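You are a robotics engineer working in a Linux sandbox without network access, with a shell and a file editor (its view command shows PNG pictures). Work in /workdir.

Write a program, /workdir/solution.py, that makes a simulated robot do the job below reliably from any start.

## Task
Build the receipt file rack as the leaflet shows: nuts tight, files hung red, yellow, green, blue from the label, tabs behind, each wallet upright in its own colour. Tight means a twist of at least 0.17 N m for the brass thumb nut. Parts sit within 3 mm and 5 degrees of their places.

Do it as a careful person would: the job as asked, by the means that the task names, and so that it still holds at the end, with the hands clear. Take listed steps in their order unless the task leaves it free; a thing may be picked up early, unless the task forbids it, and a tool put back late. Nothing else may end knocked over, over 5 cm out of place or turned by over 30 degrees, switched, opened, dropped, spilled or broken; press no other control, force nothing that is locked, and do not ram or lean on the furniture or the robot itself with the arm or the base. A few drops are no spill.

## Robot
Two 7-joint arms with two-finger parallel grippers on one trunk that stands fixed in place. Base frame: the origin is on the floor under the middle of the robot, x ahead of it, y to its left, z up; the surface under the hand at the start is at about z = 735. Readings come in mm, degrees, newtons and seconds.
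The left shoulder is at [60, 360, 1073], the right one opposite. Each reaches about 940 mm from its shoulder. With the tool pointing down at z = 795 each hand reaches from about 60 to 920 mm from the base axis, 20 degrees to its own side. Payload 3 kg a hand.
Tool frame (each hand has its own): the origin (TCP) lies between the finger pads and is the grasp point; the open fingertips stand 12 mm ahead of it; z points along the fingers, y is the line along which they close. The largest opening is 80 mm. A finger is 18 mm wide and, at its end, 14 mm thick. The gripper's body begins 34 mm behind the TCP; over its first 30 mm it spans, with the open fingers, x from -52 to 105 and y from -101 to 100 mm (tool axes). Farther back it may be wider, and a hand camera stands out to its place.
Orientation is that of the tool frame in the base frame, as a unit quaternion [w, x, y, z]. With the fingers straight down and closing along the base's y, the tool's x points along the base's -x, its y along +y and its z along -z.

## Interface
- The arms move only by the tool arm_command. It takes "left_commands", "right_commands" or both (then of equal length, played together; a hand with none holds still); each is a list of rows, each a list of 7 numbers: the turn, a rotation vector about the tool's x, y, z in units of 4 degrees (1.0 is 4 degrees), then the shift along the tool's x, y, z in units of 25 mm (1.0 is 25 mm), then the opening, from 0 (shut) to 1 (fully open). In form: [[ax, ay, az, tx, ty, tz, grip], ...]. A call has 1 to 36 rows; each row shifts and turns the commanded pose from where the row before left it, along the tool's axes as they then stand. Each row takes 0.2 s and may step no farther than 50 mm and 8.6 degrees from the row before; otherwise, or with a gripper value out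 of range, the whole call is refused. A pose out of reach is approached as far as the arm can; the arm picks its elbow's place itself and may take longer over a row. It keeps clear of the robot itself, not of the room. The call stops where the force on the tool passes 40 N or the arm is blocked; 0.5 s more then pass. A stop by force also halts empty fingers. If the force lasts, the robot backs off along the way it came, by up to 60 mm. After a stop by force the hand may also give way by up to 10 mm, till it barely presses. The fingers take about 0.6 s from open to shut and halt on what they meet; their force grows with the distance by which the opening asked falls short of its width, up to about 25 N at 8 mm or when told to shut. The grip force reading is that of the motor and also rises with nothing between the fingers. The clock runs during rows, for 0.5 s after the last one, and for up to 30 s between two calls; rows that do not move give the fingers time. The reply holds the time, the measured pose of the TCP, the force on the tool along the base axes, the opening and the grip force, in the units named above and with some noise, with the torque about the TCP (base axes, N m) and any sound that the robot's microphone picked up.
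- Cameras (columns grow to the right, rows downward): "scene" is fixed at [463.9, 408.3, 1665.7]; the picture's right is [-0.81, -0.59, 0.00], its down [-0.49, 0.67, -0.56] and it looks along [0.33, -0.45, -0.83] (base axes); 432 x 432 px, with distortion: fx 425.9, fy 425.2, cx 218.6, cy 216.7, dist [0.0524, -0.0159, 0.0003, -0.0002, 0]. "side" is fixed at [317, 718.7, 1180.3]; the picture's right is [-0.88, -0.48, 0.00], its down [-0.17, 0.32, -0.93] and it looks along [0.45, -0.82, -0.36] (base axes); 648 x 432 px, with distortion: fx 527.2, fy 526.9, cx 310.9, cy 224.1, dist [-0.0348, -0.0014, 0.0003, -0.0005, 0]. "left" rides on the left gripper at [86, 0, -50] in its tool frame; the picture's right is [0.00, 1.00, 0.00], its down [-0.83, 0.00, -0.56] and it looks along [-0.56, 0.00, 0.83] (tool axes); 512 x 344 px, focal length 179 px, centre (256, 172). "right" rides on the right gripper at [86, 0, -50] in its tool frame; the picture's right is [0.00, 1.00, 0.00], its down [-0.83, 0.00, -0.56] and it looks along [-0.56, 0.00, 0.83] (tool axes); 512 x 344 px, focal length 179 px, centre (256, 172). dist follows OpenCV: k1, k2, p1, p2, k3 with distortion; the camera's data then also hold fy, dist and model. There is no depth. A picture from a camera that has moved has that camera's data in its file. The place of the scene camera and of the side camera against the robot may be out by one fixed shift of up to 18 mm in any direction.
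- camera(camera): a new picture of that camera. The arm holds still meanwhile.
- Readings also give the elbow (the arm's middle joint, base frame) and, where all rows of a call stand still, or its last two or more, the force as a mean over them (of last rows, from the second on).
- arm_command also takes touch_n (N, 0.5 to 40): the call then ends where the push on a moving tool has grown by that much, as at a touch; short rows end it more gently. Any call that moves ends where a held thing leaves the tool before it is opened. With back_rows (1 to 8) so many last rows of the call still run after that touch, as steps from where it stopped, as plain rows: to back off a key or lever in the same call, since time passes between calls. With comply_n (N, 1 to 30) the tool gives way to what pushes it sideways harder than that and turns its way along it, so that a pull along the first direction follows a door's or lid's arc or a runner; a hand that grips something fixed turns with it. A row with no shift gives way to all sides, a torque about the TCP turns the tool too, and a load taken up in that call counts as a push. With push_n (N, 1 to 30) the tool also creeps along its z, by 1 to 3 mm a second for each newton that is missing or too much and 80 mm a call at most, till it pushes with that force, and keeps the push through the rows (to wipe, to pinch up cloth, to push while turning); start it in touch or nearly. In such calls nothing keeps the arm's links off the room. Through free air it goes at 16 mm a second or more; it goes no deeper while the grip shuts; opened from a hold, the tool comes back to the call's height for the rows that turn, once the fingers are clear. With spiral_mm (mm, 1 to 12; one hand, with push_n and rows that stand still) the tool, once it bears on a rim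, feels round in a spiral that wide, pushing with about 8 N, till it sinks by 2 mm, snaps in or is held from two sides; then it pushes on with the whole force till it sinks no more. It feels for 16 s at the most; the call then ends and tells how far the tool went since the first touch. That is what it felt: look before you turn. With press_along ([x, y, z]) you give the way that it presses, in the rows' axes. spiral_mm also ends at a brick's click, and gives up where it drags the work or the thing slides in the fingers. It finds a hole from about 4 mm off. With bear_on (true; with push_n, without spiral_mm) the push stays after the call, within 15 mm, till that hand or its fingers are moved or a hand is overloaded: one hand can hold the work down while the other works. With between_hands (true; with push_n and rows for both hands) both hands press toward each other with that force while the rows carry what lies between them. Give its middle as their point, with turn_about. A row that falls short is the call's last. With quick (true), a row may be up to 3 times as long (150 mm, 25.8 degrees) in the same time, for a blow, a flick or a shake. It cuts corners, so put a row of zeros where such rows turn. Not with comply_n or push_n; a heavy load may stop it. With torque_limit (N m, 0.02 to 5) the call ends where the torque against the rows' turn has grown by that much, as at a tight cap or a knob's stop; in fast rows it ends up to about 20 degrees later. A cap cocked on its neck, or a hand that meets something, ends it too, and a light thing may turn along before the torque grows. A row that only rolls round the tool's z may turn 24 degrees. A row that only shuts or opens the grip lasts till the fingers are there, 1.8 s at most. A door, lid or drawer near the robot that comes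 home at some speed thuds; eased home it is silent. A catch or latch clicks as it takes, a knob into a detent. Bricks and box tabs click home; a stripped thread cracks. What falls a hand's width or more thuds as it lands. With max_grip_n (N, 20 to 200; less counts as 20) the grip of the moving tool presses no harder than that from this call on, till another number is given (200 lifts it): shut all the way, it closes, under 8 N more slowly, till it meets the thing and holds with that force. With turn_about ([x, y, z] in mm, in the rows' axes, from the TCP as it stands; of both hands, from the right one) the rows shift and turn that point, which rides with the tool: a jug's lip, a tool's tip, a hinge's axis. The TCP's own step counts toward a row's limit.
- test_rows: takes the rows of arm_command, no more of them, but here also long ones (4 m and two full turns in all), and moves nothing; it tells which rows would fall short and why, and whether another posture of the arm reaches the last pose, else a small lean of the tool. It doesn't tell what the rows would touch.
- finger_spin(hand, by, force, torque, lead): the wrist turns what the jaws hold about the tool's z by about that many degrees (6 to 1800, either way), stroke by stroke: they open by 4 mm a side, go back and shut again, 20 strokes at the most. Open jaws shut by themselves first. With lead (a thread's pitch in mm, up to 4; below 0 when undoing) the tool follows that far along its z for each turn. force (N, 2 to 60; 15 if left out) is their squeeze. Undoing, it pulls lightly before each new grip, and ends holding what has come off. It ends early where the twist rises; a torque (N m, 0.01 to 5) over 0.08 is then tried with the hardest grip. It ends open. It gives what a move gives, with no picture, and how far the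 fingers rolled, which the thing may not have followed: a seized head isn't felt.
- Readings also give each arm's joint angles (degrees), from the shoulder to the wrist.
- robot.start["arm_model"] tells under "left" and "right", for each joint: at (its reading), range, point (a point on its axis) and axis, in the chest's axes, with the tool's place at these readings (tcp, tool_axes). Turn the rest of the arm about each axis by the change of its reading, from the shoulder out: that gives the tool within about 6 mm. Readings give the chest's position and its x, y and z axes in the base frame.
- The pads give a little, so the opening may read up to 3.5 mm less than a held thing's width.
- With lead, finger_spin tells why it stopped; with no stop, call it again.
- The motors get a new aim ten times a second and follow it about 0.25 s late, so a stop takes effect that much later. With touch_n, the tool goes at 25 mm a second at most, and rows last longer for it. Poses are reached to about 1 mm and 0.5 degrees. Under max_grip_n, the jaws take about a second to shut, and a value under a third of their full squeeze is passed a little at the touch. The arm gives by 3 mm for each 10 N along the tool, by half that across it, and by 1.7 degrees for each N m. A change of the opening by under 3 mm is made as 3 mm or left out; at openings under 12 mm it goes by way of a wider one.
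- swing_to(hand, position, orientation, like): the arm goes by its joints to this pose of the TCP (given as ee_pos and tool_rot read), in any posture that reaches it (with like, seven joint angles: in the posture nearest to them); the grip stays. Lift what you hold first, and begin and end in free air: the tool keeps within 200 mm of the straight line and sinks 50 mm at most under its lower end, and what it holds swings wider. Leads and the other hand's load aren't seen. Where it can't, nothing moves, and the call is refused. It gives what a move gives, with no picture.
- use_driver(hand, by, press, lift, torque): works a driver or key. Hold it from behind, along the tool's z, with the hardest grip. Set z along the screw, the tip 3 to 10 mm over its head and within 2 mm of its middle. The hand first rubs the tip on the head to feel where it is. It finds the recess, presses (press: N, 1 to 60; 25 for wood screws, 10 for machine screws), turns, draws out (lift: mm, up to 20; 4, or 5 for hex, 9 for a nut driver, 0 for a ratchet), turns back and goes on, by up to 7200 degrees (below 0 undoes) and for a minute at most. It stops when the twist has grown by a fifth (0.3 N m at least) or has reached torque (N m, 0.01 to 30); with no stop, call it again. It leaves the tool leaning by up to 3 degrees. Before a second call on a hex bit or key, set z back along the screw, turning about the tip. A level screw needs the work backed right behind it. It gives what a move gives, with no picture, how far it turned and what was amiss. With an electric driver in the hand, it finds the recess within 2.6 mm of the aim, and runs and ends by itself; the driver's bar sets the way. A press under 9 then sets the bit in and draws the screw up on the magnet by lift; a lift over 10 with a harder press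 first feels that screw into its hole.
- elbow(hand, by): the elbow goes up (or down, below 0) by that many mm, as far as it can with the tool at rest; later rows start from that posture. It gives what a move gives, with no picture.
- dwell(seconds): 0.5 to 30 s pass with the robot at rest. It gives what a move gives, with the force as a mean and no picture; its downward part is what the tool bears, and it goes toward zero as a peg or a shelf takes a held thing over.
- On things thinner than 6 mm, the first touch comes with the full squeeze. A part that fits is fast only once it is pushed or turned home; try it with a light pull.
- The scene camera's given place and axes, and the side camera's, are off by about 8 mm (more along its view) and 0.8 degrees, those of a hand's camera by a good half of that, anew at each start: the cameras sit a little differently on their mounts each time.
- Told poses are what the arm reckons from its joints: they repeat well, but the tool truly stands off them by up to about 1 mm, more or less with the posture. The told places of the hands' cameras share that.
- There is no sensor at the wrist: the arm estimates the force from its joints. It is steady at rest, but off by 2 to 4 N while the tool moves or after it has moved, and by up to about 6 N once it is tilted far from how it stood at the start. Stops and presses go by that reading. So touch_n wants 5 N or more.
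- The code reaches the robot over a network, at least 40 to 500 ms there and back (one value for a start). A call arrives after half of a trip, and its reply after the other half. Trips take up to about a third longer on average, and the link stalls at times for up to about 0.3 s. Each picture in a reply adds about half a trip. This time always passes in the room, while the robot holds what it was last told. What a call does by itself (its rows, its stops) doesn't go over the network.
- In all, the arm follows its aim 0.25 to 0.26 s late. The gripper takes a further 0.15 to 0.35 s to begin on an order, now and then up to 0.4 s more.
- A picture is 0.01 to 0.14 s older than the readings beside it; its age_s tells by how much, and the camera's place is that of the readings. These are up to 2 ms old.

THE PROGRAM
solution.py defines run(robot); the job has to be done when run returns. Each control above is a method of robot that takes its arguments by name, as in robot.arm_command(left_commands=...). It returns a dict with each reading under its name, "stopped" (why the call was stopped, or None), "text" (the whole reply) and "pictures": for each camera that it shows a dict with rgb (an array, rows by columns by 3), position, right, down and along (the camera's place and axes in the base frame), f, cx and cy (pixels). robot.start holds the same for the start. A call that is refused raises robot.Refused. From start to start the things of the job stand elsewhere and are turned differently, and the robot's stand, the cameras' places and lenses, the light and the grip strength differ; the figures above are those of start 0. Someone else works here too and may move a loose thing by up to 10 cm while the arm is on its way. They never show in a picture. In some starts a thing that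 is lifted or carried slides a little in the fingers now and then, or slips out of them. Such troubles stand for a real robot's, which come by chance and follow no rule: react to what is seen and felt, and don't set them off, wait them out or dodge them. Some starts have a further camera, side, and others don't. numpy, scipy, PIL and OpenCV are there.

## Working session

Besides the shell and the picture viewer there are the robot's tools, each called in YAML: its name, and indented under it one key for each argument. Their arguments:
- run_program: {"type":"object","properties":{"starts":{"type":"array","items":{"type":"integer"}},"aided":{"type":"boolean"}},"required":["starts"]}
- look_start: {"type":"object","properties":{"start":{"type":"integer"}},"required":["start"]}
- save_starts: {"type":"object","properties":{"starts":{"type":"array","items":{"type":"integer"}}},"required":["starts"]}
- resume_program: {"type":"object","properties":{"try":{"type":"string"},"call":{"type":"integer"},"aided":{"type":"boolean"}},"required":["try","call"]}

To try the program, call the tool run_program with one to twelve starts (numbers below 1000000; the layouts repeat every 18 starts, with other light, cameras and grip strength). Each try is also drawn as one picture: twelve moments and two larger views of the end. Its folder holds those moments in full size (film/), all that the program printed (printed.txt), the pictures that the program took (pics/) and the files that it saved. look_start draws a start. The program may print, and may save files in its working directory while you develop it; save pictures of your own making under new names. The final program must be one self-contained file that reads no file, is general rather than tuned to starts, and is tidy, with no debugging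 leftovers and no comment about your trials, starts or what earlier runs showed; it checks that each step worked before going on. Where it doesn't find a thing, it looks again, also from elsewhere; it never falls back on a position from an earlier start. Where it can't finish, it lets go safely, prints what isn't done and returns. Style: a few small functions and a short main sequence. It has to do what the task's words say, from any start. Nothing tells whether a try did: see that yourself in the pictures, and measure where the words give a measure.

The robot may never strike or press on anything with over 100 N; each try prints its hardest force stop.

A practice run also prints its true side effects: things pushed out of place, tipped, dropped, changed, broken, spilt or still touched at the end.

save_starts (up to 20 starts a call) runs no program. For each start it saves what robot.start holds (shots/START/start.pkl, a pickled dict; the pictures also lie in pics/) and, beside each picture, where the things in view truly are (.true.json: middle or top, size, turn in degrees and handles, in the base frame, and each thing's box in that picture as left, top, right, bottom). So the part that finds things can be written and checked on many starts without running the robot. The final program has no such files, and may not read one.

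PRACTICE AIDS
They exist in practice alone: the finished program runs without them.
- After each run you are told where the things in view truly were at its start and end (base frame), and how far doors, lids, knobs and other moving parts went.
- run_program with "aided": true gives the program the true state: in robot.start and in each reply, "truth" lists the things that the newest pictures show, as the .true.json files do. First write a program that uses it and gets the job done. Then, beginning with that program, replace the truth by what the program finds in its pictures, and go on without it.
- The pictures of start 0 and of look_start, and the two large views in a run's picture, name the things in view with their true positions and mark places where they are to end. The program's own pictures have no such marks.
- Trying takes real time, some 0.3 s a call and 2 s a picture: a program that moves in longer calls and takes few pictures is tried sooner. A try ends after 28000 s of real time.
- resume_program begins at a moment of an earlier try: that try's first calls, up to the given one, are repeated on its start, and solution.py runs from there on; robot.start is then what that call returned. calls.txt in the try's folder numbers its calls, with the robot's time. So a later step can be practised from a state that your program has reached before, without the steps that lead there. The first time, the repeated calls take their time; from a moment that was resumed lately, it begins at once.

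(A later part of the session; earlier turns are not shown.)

```bash
cd /workdir; cat src/00_head.py src/10_arm.py src/20_vision.py
```

```text
"""Builds the receipt file rack: weight, posts, rails, nuts, files, wallets.

Lengths are in mm and angles in degrees. Every part is found by fitting its edges to pictures of
the hand cameras, which are calibrated on the rack's base at the start.
"""
from functools import lru_cache

import cv2
import numpy as np
from scipy.spatial.transform import Rotation

X, Y, Z = np.eye(3)


class Trouble(Exception):
    """A step did not work."""


# ---------------------------------------------------------------- poses

def vec(*values):
    return np.array(values, float)


def unit(v):
    return v / np.maximum(np.linalg.norm(v, axis=-1, keepdims=True), 1e-9)


def pose(x=0., y=0., z=0., yaw=0., pitch=0., roll=0.):
    """A 4 x 4 pose. A positive pitch swings what hangs below it forward, a roll to the left."""
    T = np.eye(4)
    T[:3, :3] = Rotation.from_euler("ZYX", [yaw, -pitch, roll], degrees=True).as_matrix()
    T[:3, 3] = x, y, z
    return T


DOWN = np.diag([-1., 1., -1., 1.])      # fingers down, hand camera toward the robot
inv = np.linalg.inv


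def at(T):
    return T[:3, 3].copy()


def moved(T, shift):
    return pose(*shift) @ T


def apply(T, points):
    return np.asarray(points, float) @ T[:3, :3].T + T[:3, 3]


def turn_of(T):
    return Rotation.from_matrix(T[:3, :3]).as_rotvec(degrees=True)


def angle(A, B):
    return np.linalg.norm(turn_of(inv(A) @ B))


def tilt_of(T):
    return np.degrees(np.arccos(np.clip(T[2, 2], -1, 1)))


def yaw_of(T):
    return np.degrees(np.arctan2(-T[0, 1], T[1, 1]))


def about(point, turn):
    """The motion that turns things about a point by a rotation vector."""
    T = np.eye(4)
    T[:3, :3] = Rotation.from_rotvec(turn, degrees=True).as_matrix()
    return pose(*point) @ T @ pose(*-np.asarray(point))


def numbers(T):
    """The six numbers from which pose builds T."""
    return np.r_[at(T), Rotation.from_matrix(T[:3, :3]).as_euler("ZYX", degrees=True) * (1, -1, 1)]


def hand(*place):
    return pose(*place) @ DOWN


def blend(A, B, share):
    """A tool pose on the way from A to B, on which the hand never turns its back to the robot."""
    if angle(A, B) < 45:
        return pose(*share * (at(B) - at(A))) @ about(at(A), share * turn_of(B @ inv(A))) @ A
    return hand(*(1 - share) * numbers(A @ DOWN) + share * numbers(B @ DOWN))


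def raised(T, height):
    return moved(T, (0, 0, max(0, height - T[2, 3])))


def distance(A, B):
    return np.linalg.norm(at(A) - at(B))


def shifted_to(T, x, y):
    return moved(T, (x - T[0, 3], y - T[1, 3], 0))


# ---------------------------------------------------------------- arms

STRETCH = 719.          # shoulder to wrist, with the elbow straight


class Arm:
    """One arm with its gripper and hand camera."""

    def __init__(self, job, robot, name):
        self.job, self.robot, self.name, self.side = job, robot, name, 1 if name == "left" else -1
        self.shoulder = vec(*robot.start["chest position"]) + robot.start["arm_model"][name]["point"][0]
        self.mount, self.bias, self.white = np.zeros(6), np.zeros(3), np.ones(3)
        self.read(robot.start)
        self.aim, self.grip, self.holding = self.tool, min(self.width, 80.), False

    def read(self, reply):
        w, x, y, z = reply[self.name + "_tool_rot"]
        self.tool = pose(*reply[self.name + "_ee_pos"] - self.bias)
        self.tool[:3, :3] = Rotation.from_quat([x, y, z, w]).as_matrix()
        self.width = reply[self.name + "_gripper_width"]
        self.force = vec(*reply[self.name + "_wrist_force"])
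        self.torque = vec(*reply[self.name + "_ft_torque"])
        self.joints, self.elbow = reply[self.name + "_joint angles"], reply[self.name + "_elbow"]

    def slack(self, T):
        """By how much the wrist stays within the arm's stretch at this tool pose."""
        wrist = at(T) - 207 * T[:3, 2] - self.shoulder
        along = wrist @ T[:3, 2]
        return STRETCH - np.hypot(along, np.sqrt(wrist @ wrist - along ** 2) - 88)

    def rows(self, targets, step=40., turn=8.):
        """Rows that lead through the targets, in the whole tenths in which the arm takes them."""
        rows = []
        for target in targets:
            start = self.aim
            sweep = angle(start, target)
            if sweep >= 45:
                sweep = np.abs(numbers(target @ DOWN) - numbers(start @ DOWN))[3:].sum()
            count = np.ceil(max(1, distance(start, target) / step, sweep / turn))
            for share in np.arange(1, count + 1) / count:
                change = inv(self.aim) @ blend(start, target, share)
                spin, shift = turn_of(change).round(1), at(change).round(1)
                rows.append([*(spin / 4).tolist(), *(shift / 25).tolist(), self.grip / 80])
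                self.aim = self.aim @ pose(*shift) @ about((0, 0, 0), spin)
        return rows

    def follows(self, *targets):
        """Asks the robot whether the arm can go along a path."""
        aim, rows = self.aim, self.rows(targets, 300, 30)
        self.aim = aim
        text = self.robot.test_rows(**{self.name + "_commands": rows[:36]})["text"]
        note("test", len(rows), text[:300])  #dev
        return "short by" not in text

    def send(self, rows, **options):
        """Plays rows and tells whether they were stopped."""
        for first in range(0, len(rows), 36):
            reply = self.robot.arm_command(**{self.name + "_commands": rows[first:first + 36]}, **options)
            self.read(reply)
            short = "short by" in reply["text"]
            if reply["stopped"] or short:
                self.aim = self.tool
            if self.holding and self.width < self.holding / 3:
                self.part_with()
                note("LOST", self.job.part.name, six(self.job.loose), self.width, "after", self.robot.last["time_s"] - self.since, at(self.tool) - self.whence)  #dev
                raise Trouble(f"the {self.job.part.name} slipped out of the fingers")
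            if short:
                raise Trouble(f"the {self.name} arm cannot reach that far")
            if reply["stopped"]:
                return True
        return False

    def glide(self, *targets, step=40., turn=8.):
        """Commands a path. A turn of the hand swings the elbow out, so that is lifted when it nears the wall."""
        rows = self.rows(targets, step, turn)
        while rows:
            swings = np.cumsum([10 * np.linalg.norm(row[:3]) for row in rows])
            count = max(1, np.sum(swings < self.job.elbow_room(self)))
            if self.send(rows[:count]):
                raise Trouble(f"the {self.name} hand met something on its way")
            if self.job.elbow_room(self) < 40:
                self.read(self.robot.elbow(hand=self.name, by=150))
                note("elbow", self.elbow, self.joints, at(self.tool), self.robot.last["text"][-200:])  #dev
            rows = rows[count:]

    def move(self, *targets, step=40., turn=8., within=3.):
        """Goes along a path that ends in free air, and makes up for what the hand is off at the end."""
        self.glide(*targets, step=step, turn=turn)
        error = inv(self.aim) @ self.tool
        if max(np.linalg.norm(at(error)), 2.5 * np.linalg.norm(turn_of(error))) > within:
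            self.aim = self.tool
            self.glide(targets[-1])

    def swing(self, target, like=(0, -20, 0, 145, 0, 55, 0)):
        """Goes to a pose by the joints, and leaves them in a given posture."""
        x, y, z, w = Rotation.from_matrix(target[:3, :3]).as_quat().tolist()
        self.read(self.robot.swing_to(hand=self.name, position=(at(target) + self.bias).tolist(),
                                      orientation=[w, x, y, z], like=list(like)))
        self.aim = self.tool
        note("swing", self.name, at(self.tool) - at(target), angle(self.tool, target), self.joints)  #dev

    def feel(self, target, force=5., step=3.):
        """Moves slowly and tells whether the hand touched something."""
        start = self.aim
        touched = self.send(self.rows([target], step), touch_n=force)
        if touched:
            way = at(target) - at(start)
            self.aim = blend(start, target, (at(self.tool) - at(start)) @ way / (way @ way))
        return touched

    def press(self, target, force, way=-Z, step=4., **options):
        """Moves while it pushes one way with a force."""
        along = (way @ self.aim[:3, :3]).tolist()
        self.send(self.rows(4 * [target], step), push_n=force, press_along=along, **options)
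        self.aim = moved(self.aim, way * ((at(self.tool) - at(self.aim)) @ way))

    def part_with(self):
        """Notes where the held part leaves the fingers."""
        if self.holding:
            self.job.loose, self.holding = self.tool @ self.load, False

    def open(self, width):
        self.part_with()
        self.grip = float(width)
        self.send(self.rows([self.aim]))

    def shut(self, thickness, grip):
        """Takes hold of a part of about that thickness, with the hand at grip in the part's frame."""
        self.open(0)
        if not max(thickness - 4, .3) < self.width < thickness + 2.5:
            raise Trouble(f"the grip closed to {self.width} mm on a part of {thickness} mm")
        self.holding, self.load = self.width, inv(grip)
        self.since, self.whence = self.robot.last["time_s"], at(self.tool)  #dev

    def look(self):
        self.send(self.rows([self.aim]))
        picture = self.robot.camera(camera=self.name)["pictures"][self.name]
        picture["position"] = picture["position"] - self.bias
        self.view = View(picture, self.mount, self.white, self.tool, self.width)
        return self.view


# ---------------------------------------------------------------- pictures

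# A tone is the way in which the colour changes when an edge is crossed into a part.
BRIGHT = vec(1, 1, 1) / 3
DARK = -BRIGHT
WARM = vec(.7, 0, -.7)
PAPER = vec(0, .5, .5)
COOL = vec(-.3, 0, 1)
ANY = vec(0, 0, 0)

FIX = (0, 1)            # a range that is not searched

# Hue, its spread, and the range of saturation of each material.
COLOURS = {"wood": (29, 9, .35, .85), "granite": (40, 14, .15, .42), "brass": (43, 8, .5, 1.),
           "red": (2, 14, .4, 1.), "yellow": (45, 9, .5, 1.), "green": (131, 30, .25, 1.),
           "blue": (218, 22, .35, 1.)}


def sample(image, pixels):
    pixels = np.clip(pixels, -9, 999).astype(np.float32)
    return cv2.remap(image, pixels[..., 0], pixels[..., 1], cv2.INTER_CUBIC, borderMode=cv2.BORDER_REPLICATE)


class View:
    """A picture of a hand camera, with the camera's corrected place."""

    def __init__(self, picture, mount, white, tool, opening):
        self.rgb = (picture["rgb"] / white).astype(np.float32)
        self.focal, self.centre = picture["f"], vec(picture["cx"], picture["cy"]) - .5
        self.told = np.eye(4)
        self.told[:3] = np.column_stack([picture[k] for k in ("right", "down", "along", "position")])
        self.tool, self.opening, self.blocks = tool, opening, []
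        self.remount(mount)

    def remount(self, mount):
        self.camera = self.told @ pose(*mount)
        self.eye = at(self.camera)

    def project(self, points):
        local = (points - self.eye) @ self.camera[:3, :3]
        return self.centre + self.focal * local[..., :2] / np.maximum(local[..., 2:], 1.)

    def pick(self, image, points):
        """The values of an image where the points appear."""
        pixels = np.clip(np.rint(self.project(points)), 0, vec(*image.shape[::-1]) - 1).astype(int)
        return image[pixels[..., 1], pixels[..., 0]]

    def shows(self, points):
        """Which points lie within the picture and are not behind a finger or a known part."""
        pixels = self.project(points)
        seen = np.all((pixels > 2) & (pixels < vec(*self.rgb.shape[1::-1]) - 3), axis=-1)
        eye, ends = apply(inv(self.tool), self.eye), apply(inv(self.tool), points)
        for x in (-9, 0, 9):
            share = (eye[0] - x) / np.maximum(eye[0] - ends[..., 0], 1e-6)
            cut = eye + share[..., None] * (ends - eye)
            side = np.abs(cut[..., 1]) - self.opening / 2 - np.clip(-.5 * (cut[..., 2] + 8), 0, 12)
            seen &= ~((share < 1) & (cut[..., 2] < 13.5) & (side > -1.5) & (side < 17))
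        for shape, T in self.blocks:
            eye, ends = apply(inv(T), self.eye), apply(inv(T), points)
            low, high = ((bound - eye) / (ends - eye + 1e-9)
                         for bound in (shape.min((0, 1)) - 1.5, shape.max((0, 1)) + 1.5))
            enter, leave = np.minimum(low, high).max(-1), np.maximum(low, high).min(-1)
            seen &= (enter > leave) | (enter > 1) | (leave < 0)
        return seen

    def likeness(self, colour):
        """For each pixel, from 0 to 1, how much it looks like a material; a half behind the fingers."""
        h, s, v = cv2.split(cv2.cvtColor(cv2.GaussianBlur(self.rgb, (0, 0), .7), cv2.COLOR_RGB2HSV))
        if colour in ("metal", "bright metal"):
            ground = cv2.morphologyEx(cv2.GaussianBlur(v, (0, 0), 1), cv2.MORPH_OPEN, np.ones((31, 31)))
            if colour == "bright metal":
                mat = vec(750, 0, MAT) + grid((160, 6), (500, 6), FIX)
                ground = np.maximum(ground, 1.1 * np.median(self.pick(v, mat)[self.shows(mat) & (self.pick(s, mat) < .2)]))
            like = np.clip((v / (ground + 1) - 1.1) / .2, 0, 1) * np.clip((.22 - s) / .08, 0, 1)
        else:
            hue, spread, low, high = COLOURS[colour]
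            like = (np.clip(3 - 2.5 * np.abs((h - hue + 180) % 360 - 180) / spread, 0, 1)
                    * np.clip((s - low) / .1 + .5, 0, 1) * np.clip((high - s) / .1 + 1, 0, 1)
                    * np.clip(v / 6 - 1, 0, 1))
            like = np.maximum(like, (v < 16) * cv2.dilate(cv2.blur(like, (3, 3)), np.ones((31, 31))))
        pixels = np.dstack(np.meshgrid(np.arange(h.shape[1]), np.arange(h.shape[0])))
        rays = np.dstack([(pixels - self.centre) / self.focal, np.ones_like(h)])
        return np.where(self.shows(apply(self.camera, 900 * rays)), like, .5).astype(np.float32)

    def sharpness(self):
        """For each pixel, from 0 to 1, how much of an edge it lies on."""
        rise = cv2.morphologyEx(cv2.GaussianBlur(self.rgb, (0, 0), .6), cv2.MORPH_GRADIENT, np.ones((3, 3)))
        return 1 - 30 / (np.linalg.norm(rise, axis=2) + 30)

    def grey(self, points):
        """The camera's colour cast, from points that mostly lie on grey surfaces."""
        colours = sample(self.rgb, self.project(points)[None])[0][self.shows(points)] + 1
        colours /= colours.mean(1, keepdims=True)
        cast = np.median(colours, 0)
        for radius in (.2, .12, .07):
            cast = colours[np.linalg.norm(colours - cast, axis=1) < radius].mean(0)
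        return cast


def line(a, b, inward, tone, count=6, trim=.12):
    """Edge samples from a to b. Each row holds a point, its tangent, the way inward and the tone."""
    a, b = vec(*a), vec(*b)
    points = a + np.linspace(trim, 1 - trim, count)[:, None] * (b - a)
    return np.hstack([points, np.tile(np.r_[unit(b - a), inward, tone], (count, 1))])


def rectangle(centre, half_x, half_y, tone, count=6, trim=.12):
    corners = [vec(*centre) + (i * half_x, j * half_y, 0) for i, j in ((1, 1), (-1, 1), (-1, -1), (1, -1))]
    return np.vstack([line(a, b, np.cross(Z, unit(b - a)), tone, count, trim)
                      for a, b in zip(corners, corners[1:] + corners[:1])])


def circle(centre, radius, tone, count=12):
    angles = (np.arange(count) + .5) * 2 * np.pi / count
    out = np.column_stack([np.cos(angles), np.sin(angles), 0 * angles])
    return np.hstack([centre + radius * out, np.cross(Z, out), -out, np.tile(tone, (count, 1))])


def placed(edges, T):
    turn = T[:3, :3].T
    return np.hstack([apply(T, edges[:, :3]), edges[:, 3:6] @ turn, edges[:, 6:9] @ turn, edges[:, 9:]])


def contrast(change, tones):
    return np.where(tones.any(-1), np.sum(change * tones, -1), np.linalg.norm(change, axis=-1) / 2)


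def find_edges(view, edges, span, faint=4.):
    """Searches across each edge sample: the normals, the places along them, and which were found."""
    points, tones = edges[:, :3], edges[:, 9:]
    pixels = view.project(points)
    along = unit(view.project(points + edges[:, 3:6]) - pixels)
    normal = along[:, ::-1] * (1, -1)
    normal *= np.sign(np.sum(normal * (view.project(points + edges[:, 6:9]) - pixels), 1))[:, None]
    steps = np.arange(-span - 1.5, span + 1.6, .5)
    colours = sum(sample(view.rgb, (pixels + k * along)[:, None] + steps[:, None] * normal[:, None])
                  for k in (-1, 0, 1)) / 3
    rise = contrast(colours[:, 4:] - colours[:, :-4], tones[:, None])
    best, rows = np.argmax(rise[:, 1:-1], 1) + 1, np.arange(len(edges))
    before, peak, after = (rise[rows, best + k] for k in (-1, 0, 1))
    found = (peak > faint) & (peak >= before) & (peak >= after) & view.shows(points)
    offset = steps[2 + best] + .25 * (before - after) / np.minimum(before - 2 * peak + after, -1e-6)
    return normal, np.sum(normal * pixels, 1) + offset, found


def fit(views, model, doubt, spans=(5, 3, 2)):
    """Fits the numbers x of model(x, view) -> edges, which lie within about doubt of zero.

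    Returns x and the share of the visible edge samples that the pictures bear out.
    """
    x, doubt = np.zeros(len(doubt)), vec(*doubt)
    for span in spans:
        marks = [find_edges(view, model(x, view), span) for view in views]

        def misses(x):
            pixels = [view.project(model(x, view)[:, :3]) for view in views]
            return np.concatenate([(np.sum(normal * p, 1) - place)[found]
                                   for p, (normal, place, found) in zip(pixels, marks)])

        miss = misses(x)
        slope = np.column_stack([(misses(x + d) - miss) / .02 for d in .02 * np.eye(len(x))])
        step = np.zeros(len(x))
        for scale in span * vec(1, .5, .3, .2, .2, .2):
            weighted = slope.T / (1 + ((miss + slope @ step) / scale) ** 2) ** 2
            step = -np.linalg.solve(weighted @ slope + np.diag(.25 / doubt ** 2),
                                    weighted @ miss + .25 * x / doubt ** 2)
        x = x + step
    visible = sum(view.shows(model(x, view)[:, :3]).sum() for view in views)
    return x, np.sum(np.abs(misses(x)) < .8) / max(visible, 12)


def prism(footprint, height):
    """The top and the bottom corners of a part whose origin is the middle of its top."""
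    return np.array([[(x, y, z) for x, y in footprint] for z in (0, -height)], float)


def box(length, width, height):
    return prism([(i * length / 2, j * width / 2) for i, j in ((1, 1), (-1, 1), (-1, -1), (1, -1))], height)


def block(xs, ys, zs):
    """A box between two bounds along each axis."""
    return box(np.ptp(xs), np.ptp(ys), np.ptp(zs)) + (np.mean(xs), np.mean(ys), max(zs))


def ridges(shape):
    """Samples along all edges of a prism: point, tangent, and the normals of the two faces that meet."""
    (top, bottom), samples = shape, []
    sides = unit(np.cross(np.roll(top, -1, 0) - top, Z))
    for i in range(len(top)):
        for a, b, face in ((top[i - 1], top[i], Z), (bottom[i - 1], bottom[i], -Z), (top[i], bottom[i], sides[i])):
            samples.append(line(a, b, sides[i - 1], face, int(np.clip(np.linalg.norm(b - a) / 4, 2, 20)), .06))
    return np.vstack(samples)


def bounding(ridge, eye):
    """Which samples of a prism's edges lie on its outline, from each place of the eye in the prism's frame."""
    first, second = (eye @ face.T > np.sum(ridge[:, :3] * face, 1) for face in (ridge[:, 6:9], ridge[:, 9:]))
    return first != second


def outline(shape, T, view):
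    """The edges that bound a prism in a view, in the prism's own frame."""
    ridge = ridges(shape)
    ridge = ridge[bounding(ridge, apply(inv(T), view.eye))]
    return np.hstack([ridge[:, :6], -ridge[:, 6:9] - ridge[:, 9:], 0 * ridge[:, :3]])


def grid(*ranges):
    """All combinations of values from -half to half, for each (half, step)."""
    values = [np.arange(-(half // step), half // step + 1) * step for half, step in ranges]
    return np.stack(np.meshgrid(*values, indexing="ij"), -1).reshape(-1, len(ranges))


def poses(rows):
    """Many poses at once, from rows of the six numbers that pose takes."""
    T = np.tile(np.eye(4), (len(rows), 1, 1))
    T[:, :3, :3] = Rotation.from_euler("ZYX", rows[:, 3:] * (1, -1, 1), degrees=True).as_matrix()
    T[:, :3, 3] = rows[:, :3]
    return T


def spread(T, points):
    """The points of a part in each of many poses."""
    return points @ T[:, :3, :3].transpose(0, 2, 1) + T[:, None, :3, 3]


def support(view, edges, T):
    """For each of many poses, from 0 to 1, how well the picture shows edges where a part's would lie."""
    middle, ahead, inside = (view.project(spread(T, edges[:, :3] + d)) for d in (0, edges[:, 3:6], edges[:, 6:9]))
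    normal = unit(ahead - middle)[..., ::-1] * (1, -1)
    normal *= np.sign(np.sum(normal * (inside - middle), -1, keepdims=True))
    rise = contrast(sample(view.rgb, middle + normal) - sample(view.rgb, middle - normal), edges[:, 9:]).clip(0)
    return (rise / (rise + 13)).mean(1)


def fill(view, like, shape, T, margin, thinning=1):
    """For each of many poses, how full of its colour a prism is, and by how much fuller than its surroundings."""
    ridge = ridges(shape)[::thinning]
    outward = np.clip(ridge[:, 6:9] + ridge[:, 9:], -1, 1)
    inner = ridge[:, :3] - outward * np.minimum(margin, .35 * np.ptp(shape, axis=(0, 1)))
    full = view.pick(like, spread(T, inner)).mean(1)
    rim = bounding(ridge, np.einsum("nji,nj->ni", T[:, :3, :3], view.eye - T[:, :3, 3]))
    return full, full - np.average(view.pick(like, spread(T, ridge[:, :3] + outward * margin)), 1, rim + 1e-6)


def search(view, part, guess, ranges, pivot=np.eye(4)):
    """The pose near a guess at which a part best fills a patch of its colour and meets edges, and how full it is.

    The ranges are (half width, step) for x, y, z, yaw and pitch, in the part's frame.
    """
    like = view.likeness(part.colour)
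    for _ in range(3):
        T, step = guess @ pivot @ poses(grid(*ranges, FIX)) @ inv(pivot), min(ranges[0][1], ranges[1][1])
        if len(T) > 3000:
            T = T[np.argsort(-fill(view, like, part.shape, T, max(1.5, step), 11)[0])[:max(3000, len(T) // 20)]]
        full, score = fill(view, like, part.shape, T, max(1.5, step))
        if step <= 1:
            edges = part.edges(guess, view)
            edges = edges[view.shows(apply(guess, edges[:, :3]))]
            score = score * (part.colour != "metal") + 2 * support(view, edges, T)
        guess = T[np.argmax(score)]
        ranges = [(min(half, step), step / 2) for half, step in ranges]
    return guess, full[np.argmax(score)]
```

```bash
cd /workdir; cat src/25_kit.py src/30_job.py src/40_weight.py src/50_posts.py
```

```text
# ---------------------------------------------------------------- the kit

class Part:
    """A kind of part. Its origin is the middle of its top; the fingers close along its y.

    It is known in pictures by its colour and outline, or by the given edges. Its play is how far
    it is looked for in the fingers: along its x, along its z and in pitch. Its bulk includes what
    stands out from its shape.
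    """

    def __init__(self, name, colour, shape, *marks, outlined=True, play=(4, 12, 12), bulk=None):
        self.name, self.colour, self.shape, self.marks, self.play = name, colour, shape, marks, play
        self.outlined, self.bulk = outlined, shape if bulk is None else bulk
        self.thickness, self.middle = np.ptp(shape[..., 1]), pose(*shape.mean((0, 1)))

    def edges(self, T, view):
        return np.vstack([*self.marks, *[outline(self.shape, T, view)] * self.outlined])


MAT = 744.              # height of the mat on which the kit lies

# Places on the base, from the middle of its top; its label is toward -x.
SOCKETS = FAR_LEFT, NEAR_LEFT, FAR_RIGHT, NEAR_RIGHT = [vec(i * 82, j * 106, 0) for j in (1, -1) for i in (1, -1)]
POCKET = vec(30, 0, 0)
PLACES = {"blue": 51., "green": 17., "yellow": -17., "red": -51.}       # of the files along the rails
POST_TOP = 136.                 # of a fitted post's square part
RAIL_TOP = POST_TOP + 6
NUT_TOP = RAIL_TOP + 14         # of a tight nut
FILE_TOP = RAIL_TOP + 7         # of a hung file's walls
WALLET_TOP = FILE_TOP + 15      # of a wallet that stands in its file
LABEL = block((-101, -73), (-41, 41), (-20, 0))
BASE_EDGES = np.vstack([np.delete(rectangle((0, 0, 0), 100, 125, WARM, 12, .05), np.s_[12:24], 0),
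                        *(rectangle(socket, 6.2, 6.2, (DARK - WARM) / 2, 3, .25) for socket in SOCKETS),
                        rectangle(POCKET, 25.7, 65.7, DARK, 8), rectangle((-84, 0, 0), 10.4, 40.4, PAPER)])

BASE = Part("base", "wood", box(200, 250, 22))
WEIGHT = Part("weight", "granite", box(130, 50, 30))
POST = Part("post", "metal", box(12, 12, 152),
            *(line((-6, y, 0), (-6, y, -140), -Y * y, ANY, 12, .01) for y in (-6, 6)),
            *(line((0, y, 3), (0, y, 12), -Y * y, DARK, 4) for y in (-2.8, 2.8)),
            line((-5, -2, 0), (-5, 2, 0), -Z, BRIGHT, 8), line((-6, -4, -152), (-6, 4, -152), Z, COOL, 8),
            outlined=False, play=(2, 24, 14), bulk=block((-6, 6), (-6, 6), (-152, 13)))
RAIL = Part("rail", "metal", box(188, 14, 6), rectangle((0, 0, 0), 94, 7, ANY, 10, .06),
            *(circle((x, 0, 0), 3.9, DARK) for x in (-82, 82)), outlined=False, play=(7, 8, 4))
NUT = Part("nut", "brass", prism(circle(0, 11, ANY, 24)[:, :2], 10.5),
           circle(0, 11, ANY, 24), circle(-10.5 * Z, 11, ANY, 24)[[7, 8, 9, 14, 15, 16]],
           circle(-14 * Z, 6.5, ANY, 16)[5:11], *(line((-1, y, 0), (-1, y, -10), -Y * y, ANY, 4) for y in (-11, 11)),
           outlined=False, play=(.4, 8, .9), bulk=box(20, 20, 14))
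FILES = {colour: Part(colour + " file", colour, box(184, 30, 125), line((-90, -12, -20), (-90, 12, -20), -X, BRIGHT, 12),
                      bulk=block((-118.5, 118.5), (-15, 15), (-125, 22))) for colour in PLACES}
WALLETS = {colour: Part(colour + " wallet", colour, box(164, 11, 136), line((-82, -4, 0), (-82, 4, 0), -Z, ANY, 8),
                        line((-82, -4, -136), (-82, 4, -136), Z, ANY, 12), play=(4, 20, 16))
           for colour in ("green", "red", "blue", "yellow")}

# What stands fixed round the kit, from the middle of the base's top as it lies at first.
TABLE_FRONT = block((-262, -217), (-600, 600), (-120, -31))
LEAFLET = block((135, 330), (-330, 330), (-31, 300))
FURNITURE = [TABLE_FRONT, LEAFLET, block((-217, 500), (-600, 600), (-120, -31)),
             block((-215, 130), (-440, 470), (-31, -22)), block((-500, 500), (-700, -625), (-120, 700)),
             *(block((-212, -129), (y - 5, y + 5), (-22, -14)) for y in (-48, 48)),         # the rails' rests
             *(block((x - 13, x + 13), (-195, -169), (-22, -10)) for x in (-80, -25, 30, 85)),      # the posts' holders
             *(block((-20, 40), (y - 12, y + 12), (-22, -10)) for y in (-245, -297, -349, -401))]   # and the wallets'


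# ---------------------------------------------------------------- finding and handling parts

class Job:
    """The two arms and what is known of the parts."""

    def __init__(self, robot):
        self.robot, self.left, self.right = robot, Arm(self, robot, "left"), Arm(self, robot, "right")
        self.base = self.kit = None                     # the base's pose now and at first
        self.stock, self.fitted = [], []                # (part, pose): in the room, and on the base
        self.part = self.origin = self.loose = None     # the part in work, where it was kept and where it is

    def use(self, arm):
        """Clears the middle for one arm."""
        park(self.left if arm is self.right else self.right)
        if abs(arm.joints[0]) > 70:
            park(arm)
        return arm

    def elbow_room(self, arm):
        """How far the elbow may swing out before the arm comes near the wall on the right."""
        return arm.elbow[1] - (-420 if self.kit is None else self.kit[1, 3] - 480)

    def others(self):
        """All parts but the one in work, with their poses."""
        return [(BASE, self.base), *self.stock, *((part, self.base @ T) for part, T in self.fitted)]


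def park(arm):
    home = hand(480, arm.side * 350, 1040)
    if distance(arm.aim, home) > 60:
        arm.move(raised(arm.aim, 1000), moved(home, (100, -50 * arm.side, 20)))
    if distance(arm.aim, home) > 5 or abs(arm.joints[0]) > 25:
        arm.swing(home)


def reachable(arm, choices, tool=lambda T: T):
    """The first choice that the arm reaches with ease, or else the last."""
    return next((choice for choice in choices if arm.slack(tool(choice)) > 5), choices[-1])


def locate(view, part, guess, ranges):
    """The pose of a part that stands on a level surface near a guess, or None."""
    T, full = search(view, part, guess, ranges)
    edges = part.edges(T, view)
    x, share = fit([view], lambda x, _: placed(edges, T @ pose(x[0], x[1], 0, x[2])), (3, 3, 3), (3, 2, 1.5))
    T = T @ pose(x[0], x[1], 0, x[2])
    note("locate", part.name, view.call, six(T)[:4], full, share)  #dev
    return T if min(full, share) > .4 and full + share > 1.1 else None


def seek(arm, part, guess, ranges, stand):
    """Looks for a part from a stand and, if need be, from beside it."""
    for aside in ((0, 0, 0), (-30, 50, 30), (-30, -50, 30)):
        arm.move(moved(stand, aside))
        T = locate(arm.look(), part, guess, ranges)
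        if T is not None:
            return T
    raise Trouble(f"the {part.name} is not in sight")


def grasp(job, arm, T, grip, rise=20., thickness=None):
    """Comes down on the part with the hand at grip in the part's frame, and takes hold."""
    job.loose = T
    arm.move(moved(T @ grip, (0, 0, rise)), within=1.5)
    if arm.feel(T @ grip, 6, 5):
        raise Trouble(f"the fingers came down on the {job.part.name}")
    arm.shut(thickness or job.part.thickness, grip)


def holding_at(arm, T):
    """The tool pose that puts the held part at T."""
    return T @ inv(arm.load)


def sight(job, arm):
    """Measures how the held part sits in the fingers; it may have slid down and turned since it was taken."""
    def refined(T, spans, slack=1.):
        edges = part.edges(T, view)
        x, share = fit([view], lambda x, _: placed(edges, T @ pivot @ pose(*x) @ inv(pivot)),
                       (along / 4, 1, slack * min(down, 10) / 3, .3, slack * pitch / 4, 1), spans)
        T = T @ pivot @ pose(*x) @ inv(pivot)
        return share + .06 * (slack < 1) - .1 * (at(inv(arm.tool @ arm.load) @ T)[2] > 4), T

    view, part, T, pivot = arm.look(), job.part, arm.tool @ arm.load, pose(*at(inv(arm.load)))
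    along, down, pitch = part.play
    found, _ = search(view, part, T @ pose(z=-.45 * down), [(along, 1), FIX, (.63 * down, 1), FIX, (pitch, 1)], pivot)
    share, T = max(refined(T, (3, 2, 2), .2), refined(T, (10, 6, 3, 2)), refined(T, (4, 3, 2)),
                   refined(found, (3, 2, 2)), key=lambda fit: fit[0])
    note("sight", part.name, view.call, six(inv(arm.tool @ arm.load) @ T), share)  #dev
    if share < .4:
        raise Trouble(f"the {part.name} cannot be made out in the fingers")
    arm.load = inv(arm.tool) @ T
    view.blocks.append((part.shape, T))
    return view


def probe(arm, point, pitch=15.):
    """Lowers the shut fingertips on a point and tells by how much the surface lies higher."""
    touch = hand(*point + (0, 0, 12 * np.cos(np.radians(pitch)) + 9 * np.sin(np.radians(pitch))), 0, pitch)
    arm.grip = 0.
    arm.move(raised(touch, arm.aim[2, 3]), moved(touch, (0, 0, 14)), within=1.5)
    if not arm.feel(moved(touch, (0, 0, -9)), 5, 2):
        raise Trouble("a part is not where it was seen")
    return arm.tool[2, 3] - touch[2, 3]


def drag(arm, top, by, force):
    """Slides a flat part along under the shut fingertips."""
    probe(arm, top, 25)
    arm.press(arm.aim, force)
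    arm.press(moved(arm.aim, by), force)
    arm.glide(moved(arm.aim, (0, 0, 10)), moved(arm.aim, (0, 0, 120)))


# ---------------------------------------------------------------- keeping clear

HAND = np.array([block((-28, 28), (-103, 103), (-100, -35)), block((-55, -26), (-20, 20), (-100, -32)),
                 block((26, 107), (-22, 22), (-80, -43)), block((-55, 55), (-55, 55), (-260, -100))])


def swollen(boxes, margin):
    return boxes + margin * np.sign(boxes - boxes.mean((-3, -2), keepdims=True))


@lru_cache(None)
def hand_blocks(opening, margin):
    """Boxes round the body, the camera, the wrist and the fingers."""
    fingers = [block((-10, 10), side * (opening / 2 + vec(0, thick)), zs) for side in (1, -1)
               for thick, zs in ((14.5, (-8, 12.5)), (20, (-20, -8)), (28, (-37, -20)))]
    return swollen(np.array([*HAND, *fingers]), margin)


def obstacles(job):
    return np.array([*apply(job.kit, FURNITURE), *(apply(T, part.bulk) for part, T in job.others())])


def collide(ones, others):
    """Whether any of some boxes overlaps any of some others."""
    ones, others = ones.reshape(-1, 8, 3), others.reshape(-1, 8, 3)
    i, j = np.nonzero(np.all((ones.min(1)[:, None] < others.max(1)) & (ones.max(1)[:, None] > others.min(1)), -1))
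    if len(i) == 0:
        return False
    first, second = (corners[:, [1, 3, 4]] - corners[:, :1] for corners in (ones[i], others[j]))
    axes = np.concatenate([first, second, np.cross(first[:, :, None], second[:, None]).reshape(-1, 9, 3)], 1)
    a, b = ones[i] @ axes.swapaxes(1, 2), others[j] @ axes.swapaxes(1, 2)
    return not np.all(np.any((a.min(1) > b.max(1)) | (b.min(1) > a.max(1)), -1))


def off_wall(job, tool):
    """By how much the forearm keeps off the wall on the right."""
    return (at(tool) - 207 * tool[:3, 2])[1] - job.kit[1, 3] + 480


def fits(job, arm, tool, opening, things, margin=0):
    """Whether the arm can hold the hand at a pose without touching the things. The wrist hardly bends upward."""
    out = unit((at(tool) - arm.shoulder) * (1, 1, 0))
    turned = arm.side * (yaw_of(tool @ DOWN) - np.degrees(np.arctan2(out[1], out[0])))
    ahead, aside = out @ tool[:3, 2], out[0] * tool[1, 2] - out[1] * tool[0, 2]
    return (arm.slack(tool) > 3 and -150 < turned < 112 and (ahead < .6 or abs(aside) > .45)
            and arm.side * tool[1, 3] > -180 and off_wall(job, tool) > 0
            and not collide(apply(tool, hand_blocks(opening, margin)), things))


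def passable(job, arm, start, end, opening, things, margin=0, load=None):
    """Whether the hand, and what it holds, can go straight from one pose to another."""
    count = int(2 + distance(start, end) / 12 + angle(start, end) / 6)
    for share in sorted(np.linspace(0, 1, count), key=lambda share: -abs(share - .5)):
        tool = blend(start, end, share)
        if not fits(job, arm, tool, opening, things, margin) or (
                load is not None and collide(apply(tool @ load, swollen(job.part.bulk, margin)), things)):
            return False
    return True


def route(job, arm, start, end, opening, things, load=None):
    """The two corners of the lowest way up, across and down for the hand and its load, or None."""
    for height in np.arange(min(start[2, 3], end[2, 3]), 1130, 25):
        up, down = (raised(T, max(height, T[2, 3] + 22)) for T in (start, end))
        if not passable(job, arm, end, down, opening, things) or (
                load is not None and not passable(job, arm, moved(start, (0, 0, 4)), up, opening, things)):
            return None
        if passable(job, arm, up, down, opening, things, 9, load):
            return up, down


# ---------------------------------------------------------------- the base and the stock

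def calibrate(job, arm):
    """Finds the base and, from several views of it, how the hand camera sits on its mount."""
    arm.grip = 80.
    job.use(arm).move(raised(arm.aim, 1000), hand(580, arm.side * 20, 1060))
    arm.white = arm.white * arm.look().grey(vec(650, 0, MAT) + grid((70, 4), (500, 4), FIX))
    base = job.base
    if base is None:
        base = seek(arm, BASE, pose(780, 0, MAT + 22), [(150, 10), (200, 10), FIX, (30, 6), FIX], arm.aim)
    views = []
    for x, y, z, yaw, pitch in ((-120, 50, 200, 0, 0), (-80, 90, 200, -90, 0), (-130, 30, 210, 45, 0),
                                (-60, 20, 200, 0, 35), (-90, 20, 95, 0, 10)):
        arm.move(hand(*at(base) + (x, arm.side * y, z), arm.side * yaw, pitch))
        views.append(arm.look())

    def model(x, view):
        view.remount(x[:6])
        return placed(BASE_EDGES, moved(base @ pose(*x[6:10]), x[10:].reshape(-1, 3)[views.index(view)]))

    x, share = fit(views, model, (5, 5, 5, .5, .5, .5, 20, 20, .7, 5) + 15 * (.3,), (12, 8, 5, 3, 2, 2))
    note("calibrate", x[:10], share)  #dev
    if share < .6:
        job.base = None
        raise Trouble("the pictures of the base do not agree")
    seen = base @ pose(*x[6:10])
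    if job.base is None or np.linalg.norm(x[6:8]) > 4:
        job.base = moved(seen, (0, 0, -x[8]))
    if job.kit is None:
        job.kit = job.base
    arm.mount, arm.bias = x[:6], at(seen) - at(job.base)
    arm.aim = moved(arm.aim, -arm.bias)


def find_base(job, view, doubt=10.):
    """Corrects the base's pose from a view."""
    def refined(T):
        x, share = fit([view], lambda x, _: placed(BASE_EDGES, T @ pose(*x)),
                       (doubt, doubt, .05, doubt / 2), (min(8, 2 * doubt), 4, 3, 2, 2))
        note("base", view.call, six(T @ pose(*x))[:4], share)  #dev
        return T @ pose(*x), share

    view.blocks += [(part.shape, job.base @ T) for part, T in job.fitted]
    base, share = refined(job.base)
    if share < .5:
        base, share = refined(search(view, BASE, job.base, [(100, 5), (100, 5), FIX, (20, 4), FIX])[0])
    if share < .5:
        raise Trouble("the base is not in sight")
    job.base = base


def draw_base(job):
    """Pulls the base up to the rests of the rails, which brings its rear within reach."""
    arm = job.use(job.left if job.base[1, 3] > 0 else job.right)
    arm.grip = 80.
    for _ in range(3):
        arm.move(raised(arm.aim, MAT + 132), job.base @ hand(-70, 0, 110, 0, 10))
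        find_base(job, arm.look())
        if job.base[0, 3] < job.kit[0, 3] - 20:
            return
        inside = job.base @ hand(*POCKET + (-6, 0, 5), 0, 18)
        arm.move(moved(inside, (0, 0, 20)))
        if arm.feel(inside):
            continue
        arm.feel(shifted_to(inside, job.kit[0, 3] - 19, inside[1, 3]), 20)
        job.base = moved(job.base, (min(0, arm.tool[0, 3] - inside[0, 3] + 12.5), 0, 0))
        arm.move(moved(arm.aim, (4, 0, 0)), moved(arm.aim, (4, 0, 30)))
    raise Trouble("the base does not come forward")


def take_stock(job):
    """Notes where the posts and the rails are kept, and finds each file and each wallet by its colour."""
    job.stock = [*((POST, job.kit @ pose(x, -182, POST_TOP - 6)) for x in (-80, -25, 30, 85)),
                 *((RAIL, job.kit @ pose(x, 0, -8, 90)) for x in (-190, -143))]
    for arm, parts, row in ((job.left, FILES, pose(0, 300, 103)), (job.right, WALLETS, pose(0, -320, 114))):
        stand = job.kit @ row @ hand(-100, 0, 130, 0, 10)
        job.use(arm).move(raised(arm.aim, 1000), stand)
        for part in parts.values():
            job.stock.append((part, seek(arm, part, job.kit @ row, [(100, 5), (200, 4), FIX, (20, 5), FIX], stand)))


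# ---------------------------------------------------------------- weight

WEIGHT_GRIP = hand(-8, 0, -2, 0, 22)


def take_weight(job, arm):
    """Picks the weight up, after sliding it out from where the wallets or the wall hinder the arm."""
    arm.grip = 80.
    T = seek(arm, WEIGHT, job.loose, [(130, 6), (220, 6), FIX, (90, 9), FIX], hand(560, job.loose[1, 3], 1000))
    for _ in range(5):
        T = T if abs(yaw_of(T) + 15) < 90 else T @ pose(yaw=180)
        tool = T @ WEIGHT_GRIP
        by = vec(min(0, job.kit[0, 3] - 87 - apply(tool, HAND[:3, 0])[..., 0].max()), max(0, 25 - off_wall(job, tool)), 0)
        hindered = np.linalg.norm(by) > 3
        if hindered:
            arm.move(hand(*at(T) + (-20, 0, 130), 0, 15))
        else:
            arm.move(moved(tool, (0, 0, 160)), moved(tool, (0, 0, 90)))
        seen = seek(arm, WEIGHT, T, [(110, 5), (110, 5), FIX, (90, 9), FIX], arm.aim)
        if distance(seen, T) > 12 or abs(yaw_of(inv(T) @ seen)) > 8:
            arm.move(raised(arm.aim, 930))
        elif hindered:
            drag(arm, at(seen), by + 4 * unit(by), 18)
            seen, arm.grip = moved(seen, by), 80.
        else:
            return grasp(job, arm, seen, WEIGHT_GRIP)
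        T = seen
    raise Trouble("the weight cannot be got at")


def carry_weight(job, arm, seat):
    """Goes round the posts, over the rails, to just above the pocket."""
    lane = job.kit @ pose(-205, -40, 70)
    arm.glide(raised(arm.aim, lane[2, 3] - 33), step=15)
    arm.glide(shifted_to(arm.aim, lane[0, 3], arm.aim[1, 3]), shifted_to(arm.aim, *at(lane)[:2]),
              shifted_to(holding_at(arm, moved(seat, (0, 0, 36))), lane[0, 3], lane[1, 3] + 60), step=25)


def lower_weight(job, arm):
    """Dips one corner of the held weight into the pocket, nests it there, and levels the rest."""
    def corner(x, y, z, pitch, tip):
        return holding_at(arm, job.base @ pose(*POCKET + (x - 25.7, y - 65.7, z), 0, pitch)
                          @ pose(0, 0, 0, 90, tip) @ pose(65, -25, 30))

    for _ in range(3):
        arm.move(corner(3, 4, 20, 8, 3), corner(3, 4, 7, 8, 3), step=25)
        sight(job, arm)
        arm.move(corner(3, 4, 5, 8, 3), within=1.5)
        if not arm.feel(corner(3, 4, -4, 8, 3)):
            arm.glide(corner(3, -1, -4, 8, 3), corner(3, -.5, -4, 8, 0), corner(-.7, -.5, -4, 8, 0), step=2, turn=1)
            pitch = reachable(arm, (2, 3, 4, 5, 6, 7, 8), lambda pitch: corner(0, 0, -11, pitch, 0))
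            arm.feel(corner(-.3, 0, -10.5, pitch, 0), 8, 1)
            arm.open(64)
            return arm.move(moved(arm.aim, (0, 0, 40)))
    raise Trouble("the weight does not go into its pocket")


def set_weight(job):
    arm = job.use(job.right)
    arm.grip = 80.
    arm.move(raised(arm.aim, 950), job.base @ hand(-70, 0, 130, 0, 10))
    find_base(job, arm.look())
    seat = pose(*POCKET + (0, 0, 14), 90)
    if distance(job.loose, job.base @ seat) > 8:
        arm.move(hand(560, job.base[1, 3] - 100, 1000))
        take_weight(job, arm)
        carry_weight(job, arm, job.base @ seat)
        lower_weight(job, arm)
    arm.move(job.base @ hand(*at(seat) + (-15, 0, 50), 0, 20))
    high = probe(arm, apply(job.base, at(seat) - (5, 0, 0)), 20)
    note("weight high", high)  #dev
    arm.glide(moved(arm.aim, (0, 0, 40)))
    if abs(high) > 2.5:
        raise Trouble("the weight does not lie flat in its pocket")
    return seat


# ---------------------------------------------------------------- posts

POST_GRIP = hand(0, 0, -18, 0, 28)


def take_post(job, arm):
    """Takes the standing post, whose lowest part may be hidden, and lifts it clear."""
    T, arm.grip = job.loose, 40.
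    job.use(arm).move(raised(arm.aim, 950), raised(moved(T @ POST_GRIP, (-35, 0, 0)), 950))
    arm.move(moved(T @ POST_GRIP, (-35, 0, 10)))
    view = arm.look()
    edges = POST.edges(T, view)[:-8]
    x, share = fit([view], lambda x, _: placed(edges, T @ pose(x[0], x[1], 0, 0, x[2], x[3])),
                   (1.5, 4, .4, .4), (6, 4, 3, 2))
    note("post", view.call, x, share)  #dev
    if share < .45:
        raise Trouble("no post stands where one was expected")
    arm.move(T @ pose(x[0], x[1]) @ POST_GRIP, within=1.2)
    arm.shut(POST.thickness, POST_GRIP)
    arm.glide(moved(arm.aim, (0, 0, 18)), step=5)
    arm.glide(raised(arm.aim, MAT + 181))


def plant_post(job, arm, socket):
    def above(height, inward=0.):
        return holding_at(arm, job.base @ pose(*socket + (0, -inward * np.sign(socket[1]), 152 + height)))

    for _ in range(3):
        arm.move(above(25, 15), step=30)
        find_base(job, sight(job, arm), 2)
        arm.move(above(8), above(3), within=1)
        if arm.feel(above(-14), 5, 2):
            arm.press(arm.aim, 10, spiral_mm=3)
        arm.press(arm.aim, 15)
        rest = arm.tool[2, 3] - above(-16)[2, 3]
        note("post rest", rest)  #dev
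        if abs(rest) < 7:
            arm.open(34)
            job.loose = job.base @ pose(*socket + (0, 0, POST_TOP))
            return arm.glide(moved(arm.aim, (-10, 0, 55)))
        arm.move(above(25))
    raise Trouble("a post does not go into its socket")


def set_post(job, socket):
    """The far left socket is out of the right arm's reach, so its post goes by way of the near one."""
    if socket is FAR_LEFT and job.loose[1, 3] < job.base[1, 3] + 40:
        take_post(job, job.right)
        plant_post(job, job.right, NEAR_LEFT)
    arm = job.left if socket[1] > 0 and job.loose[1, 3] >= job.base[1, 3] + 40 else job.right
    take_post(job, arm)
    plant_post(job, arm, socket)
    return pose(*socket + (0, 0, POST_TOP))
```

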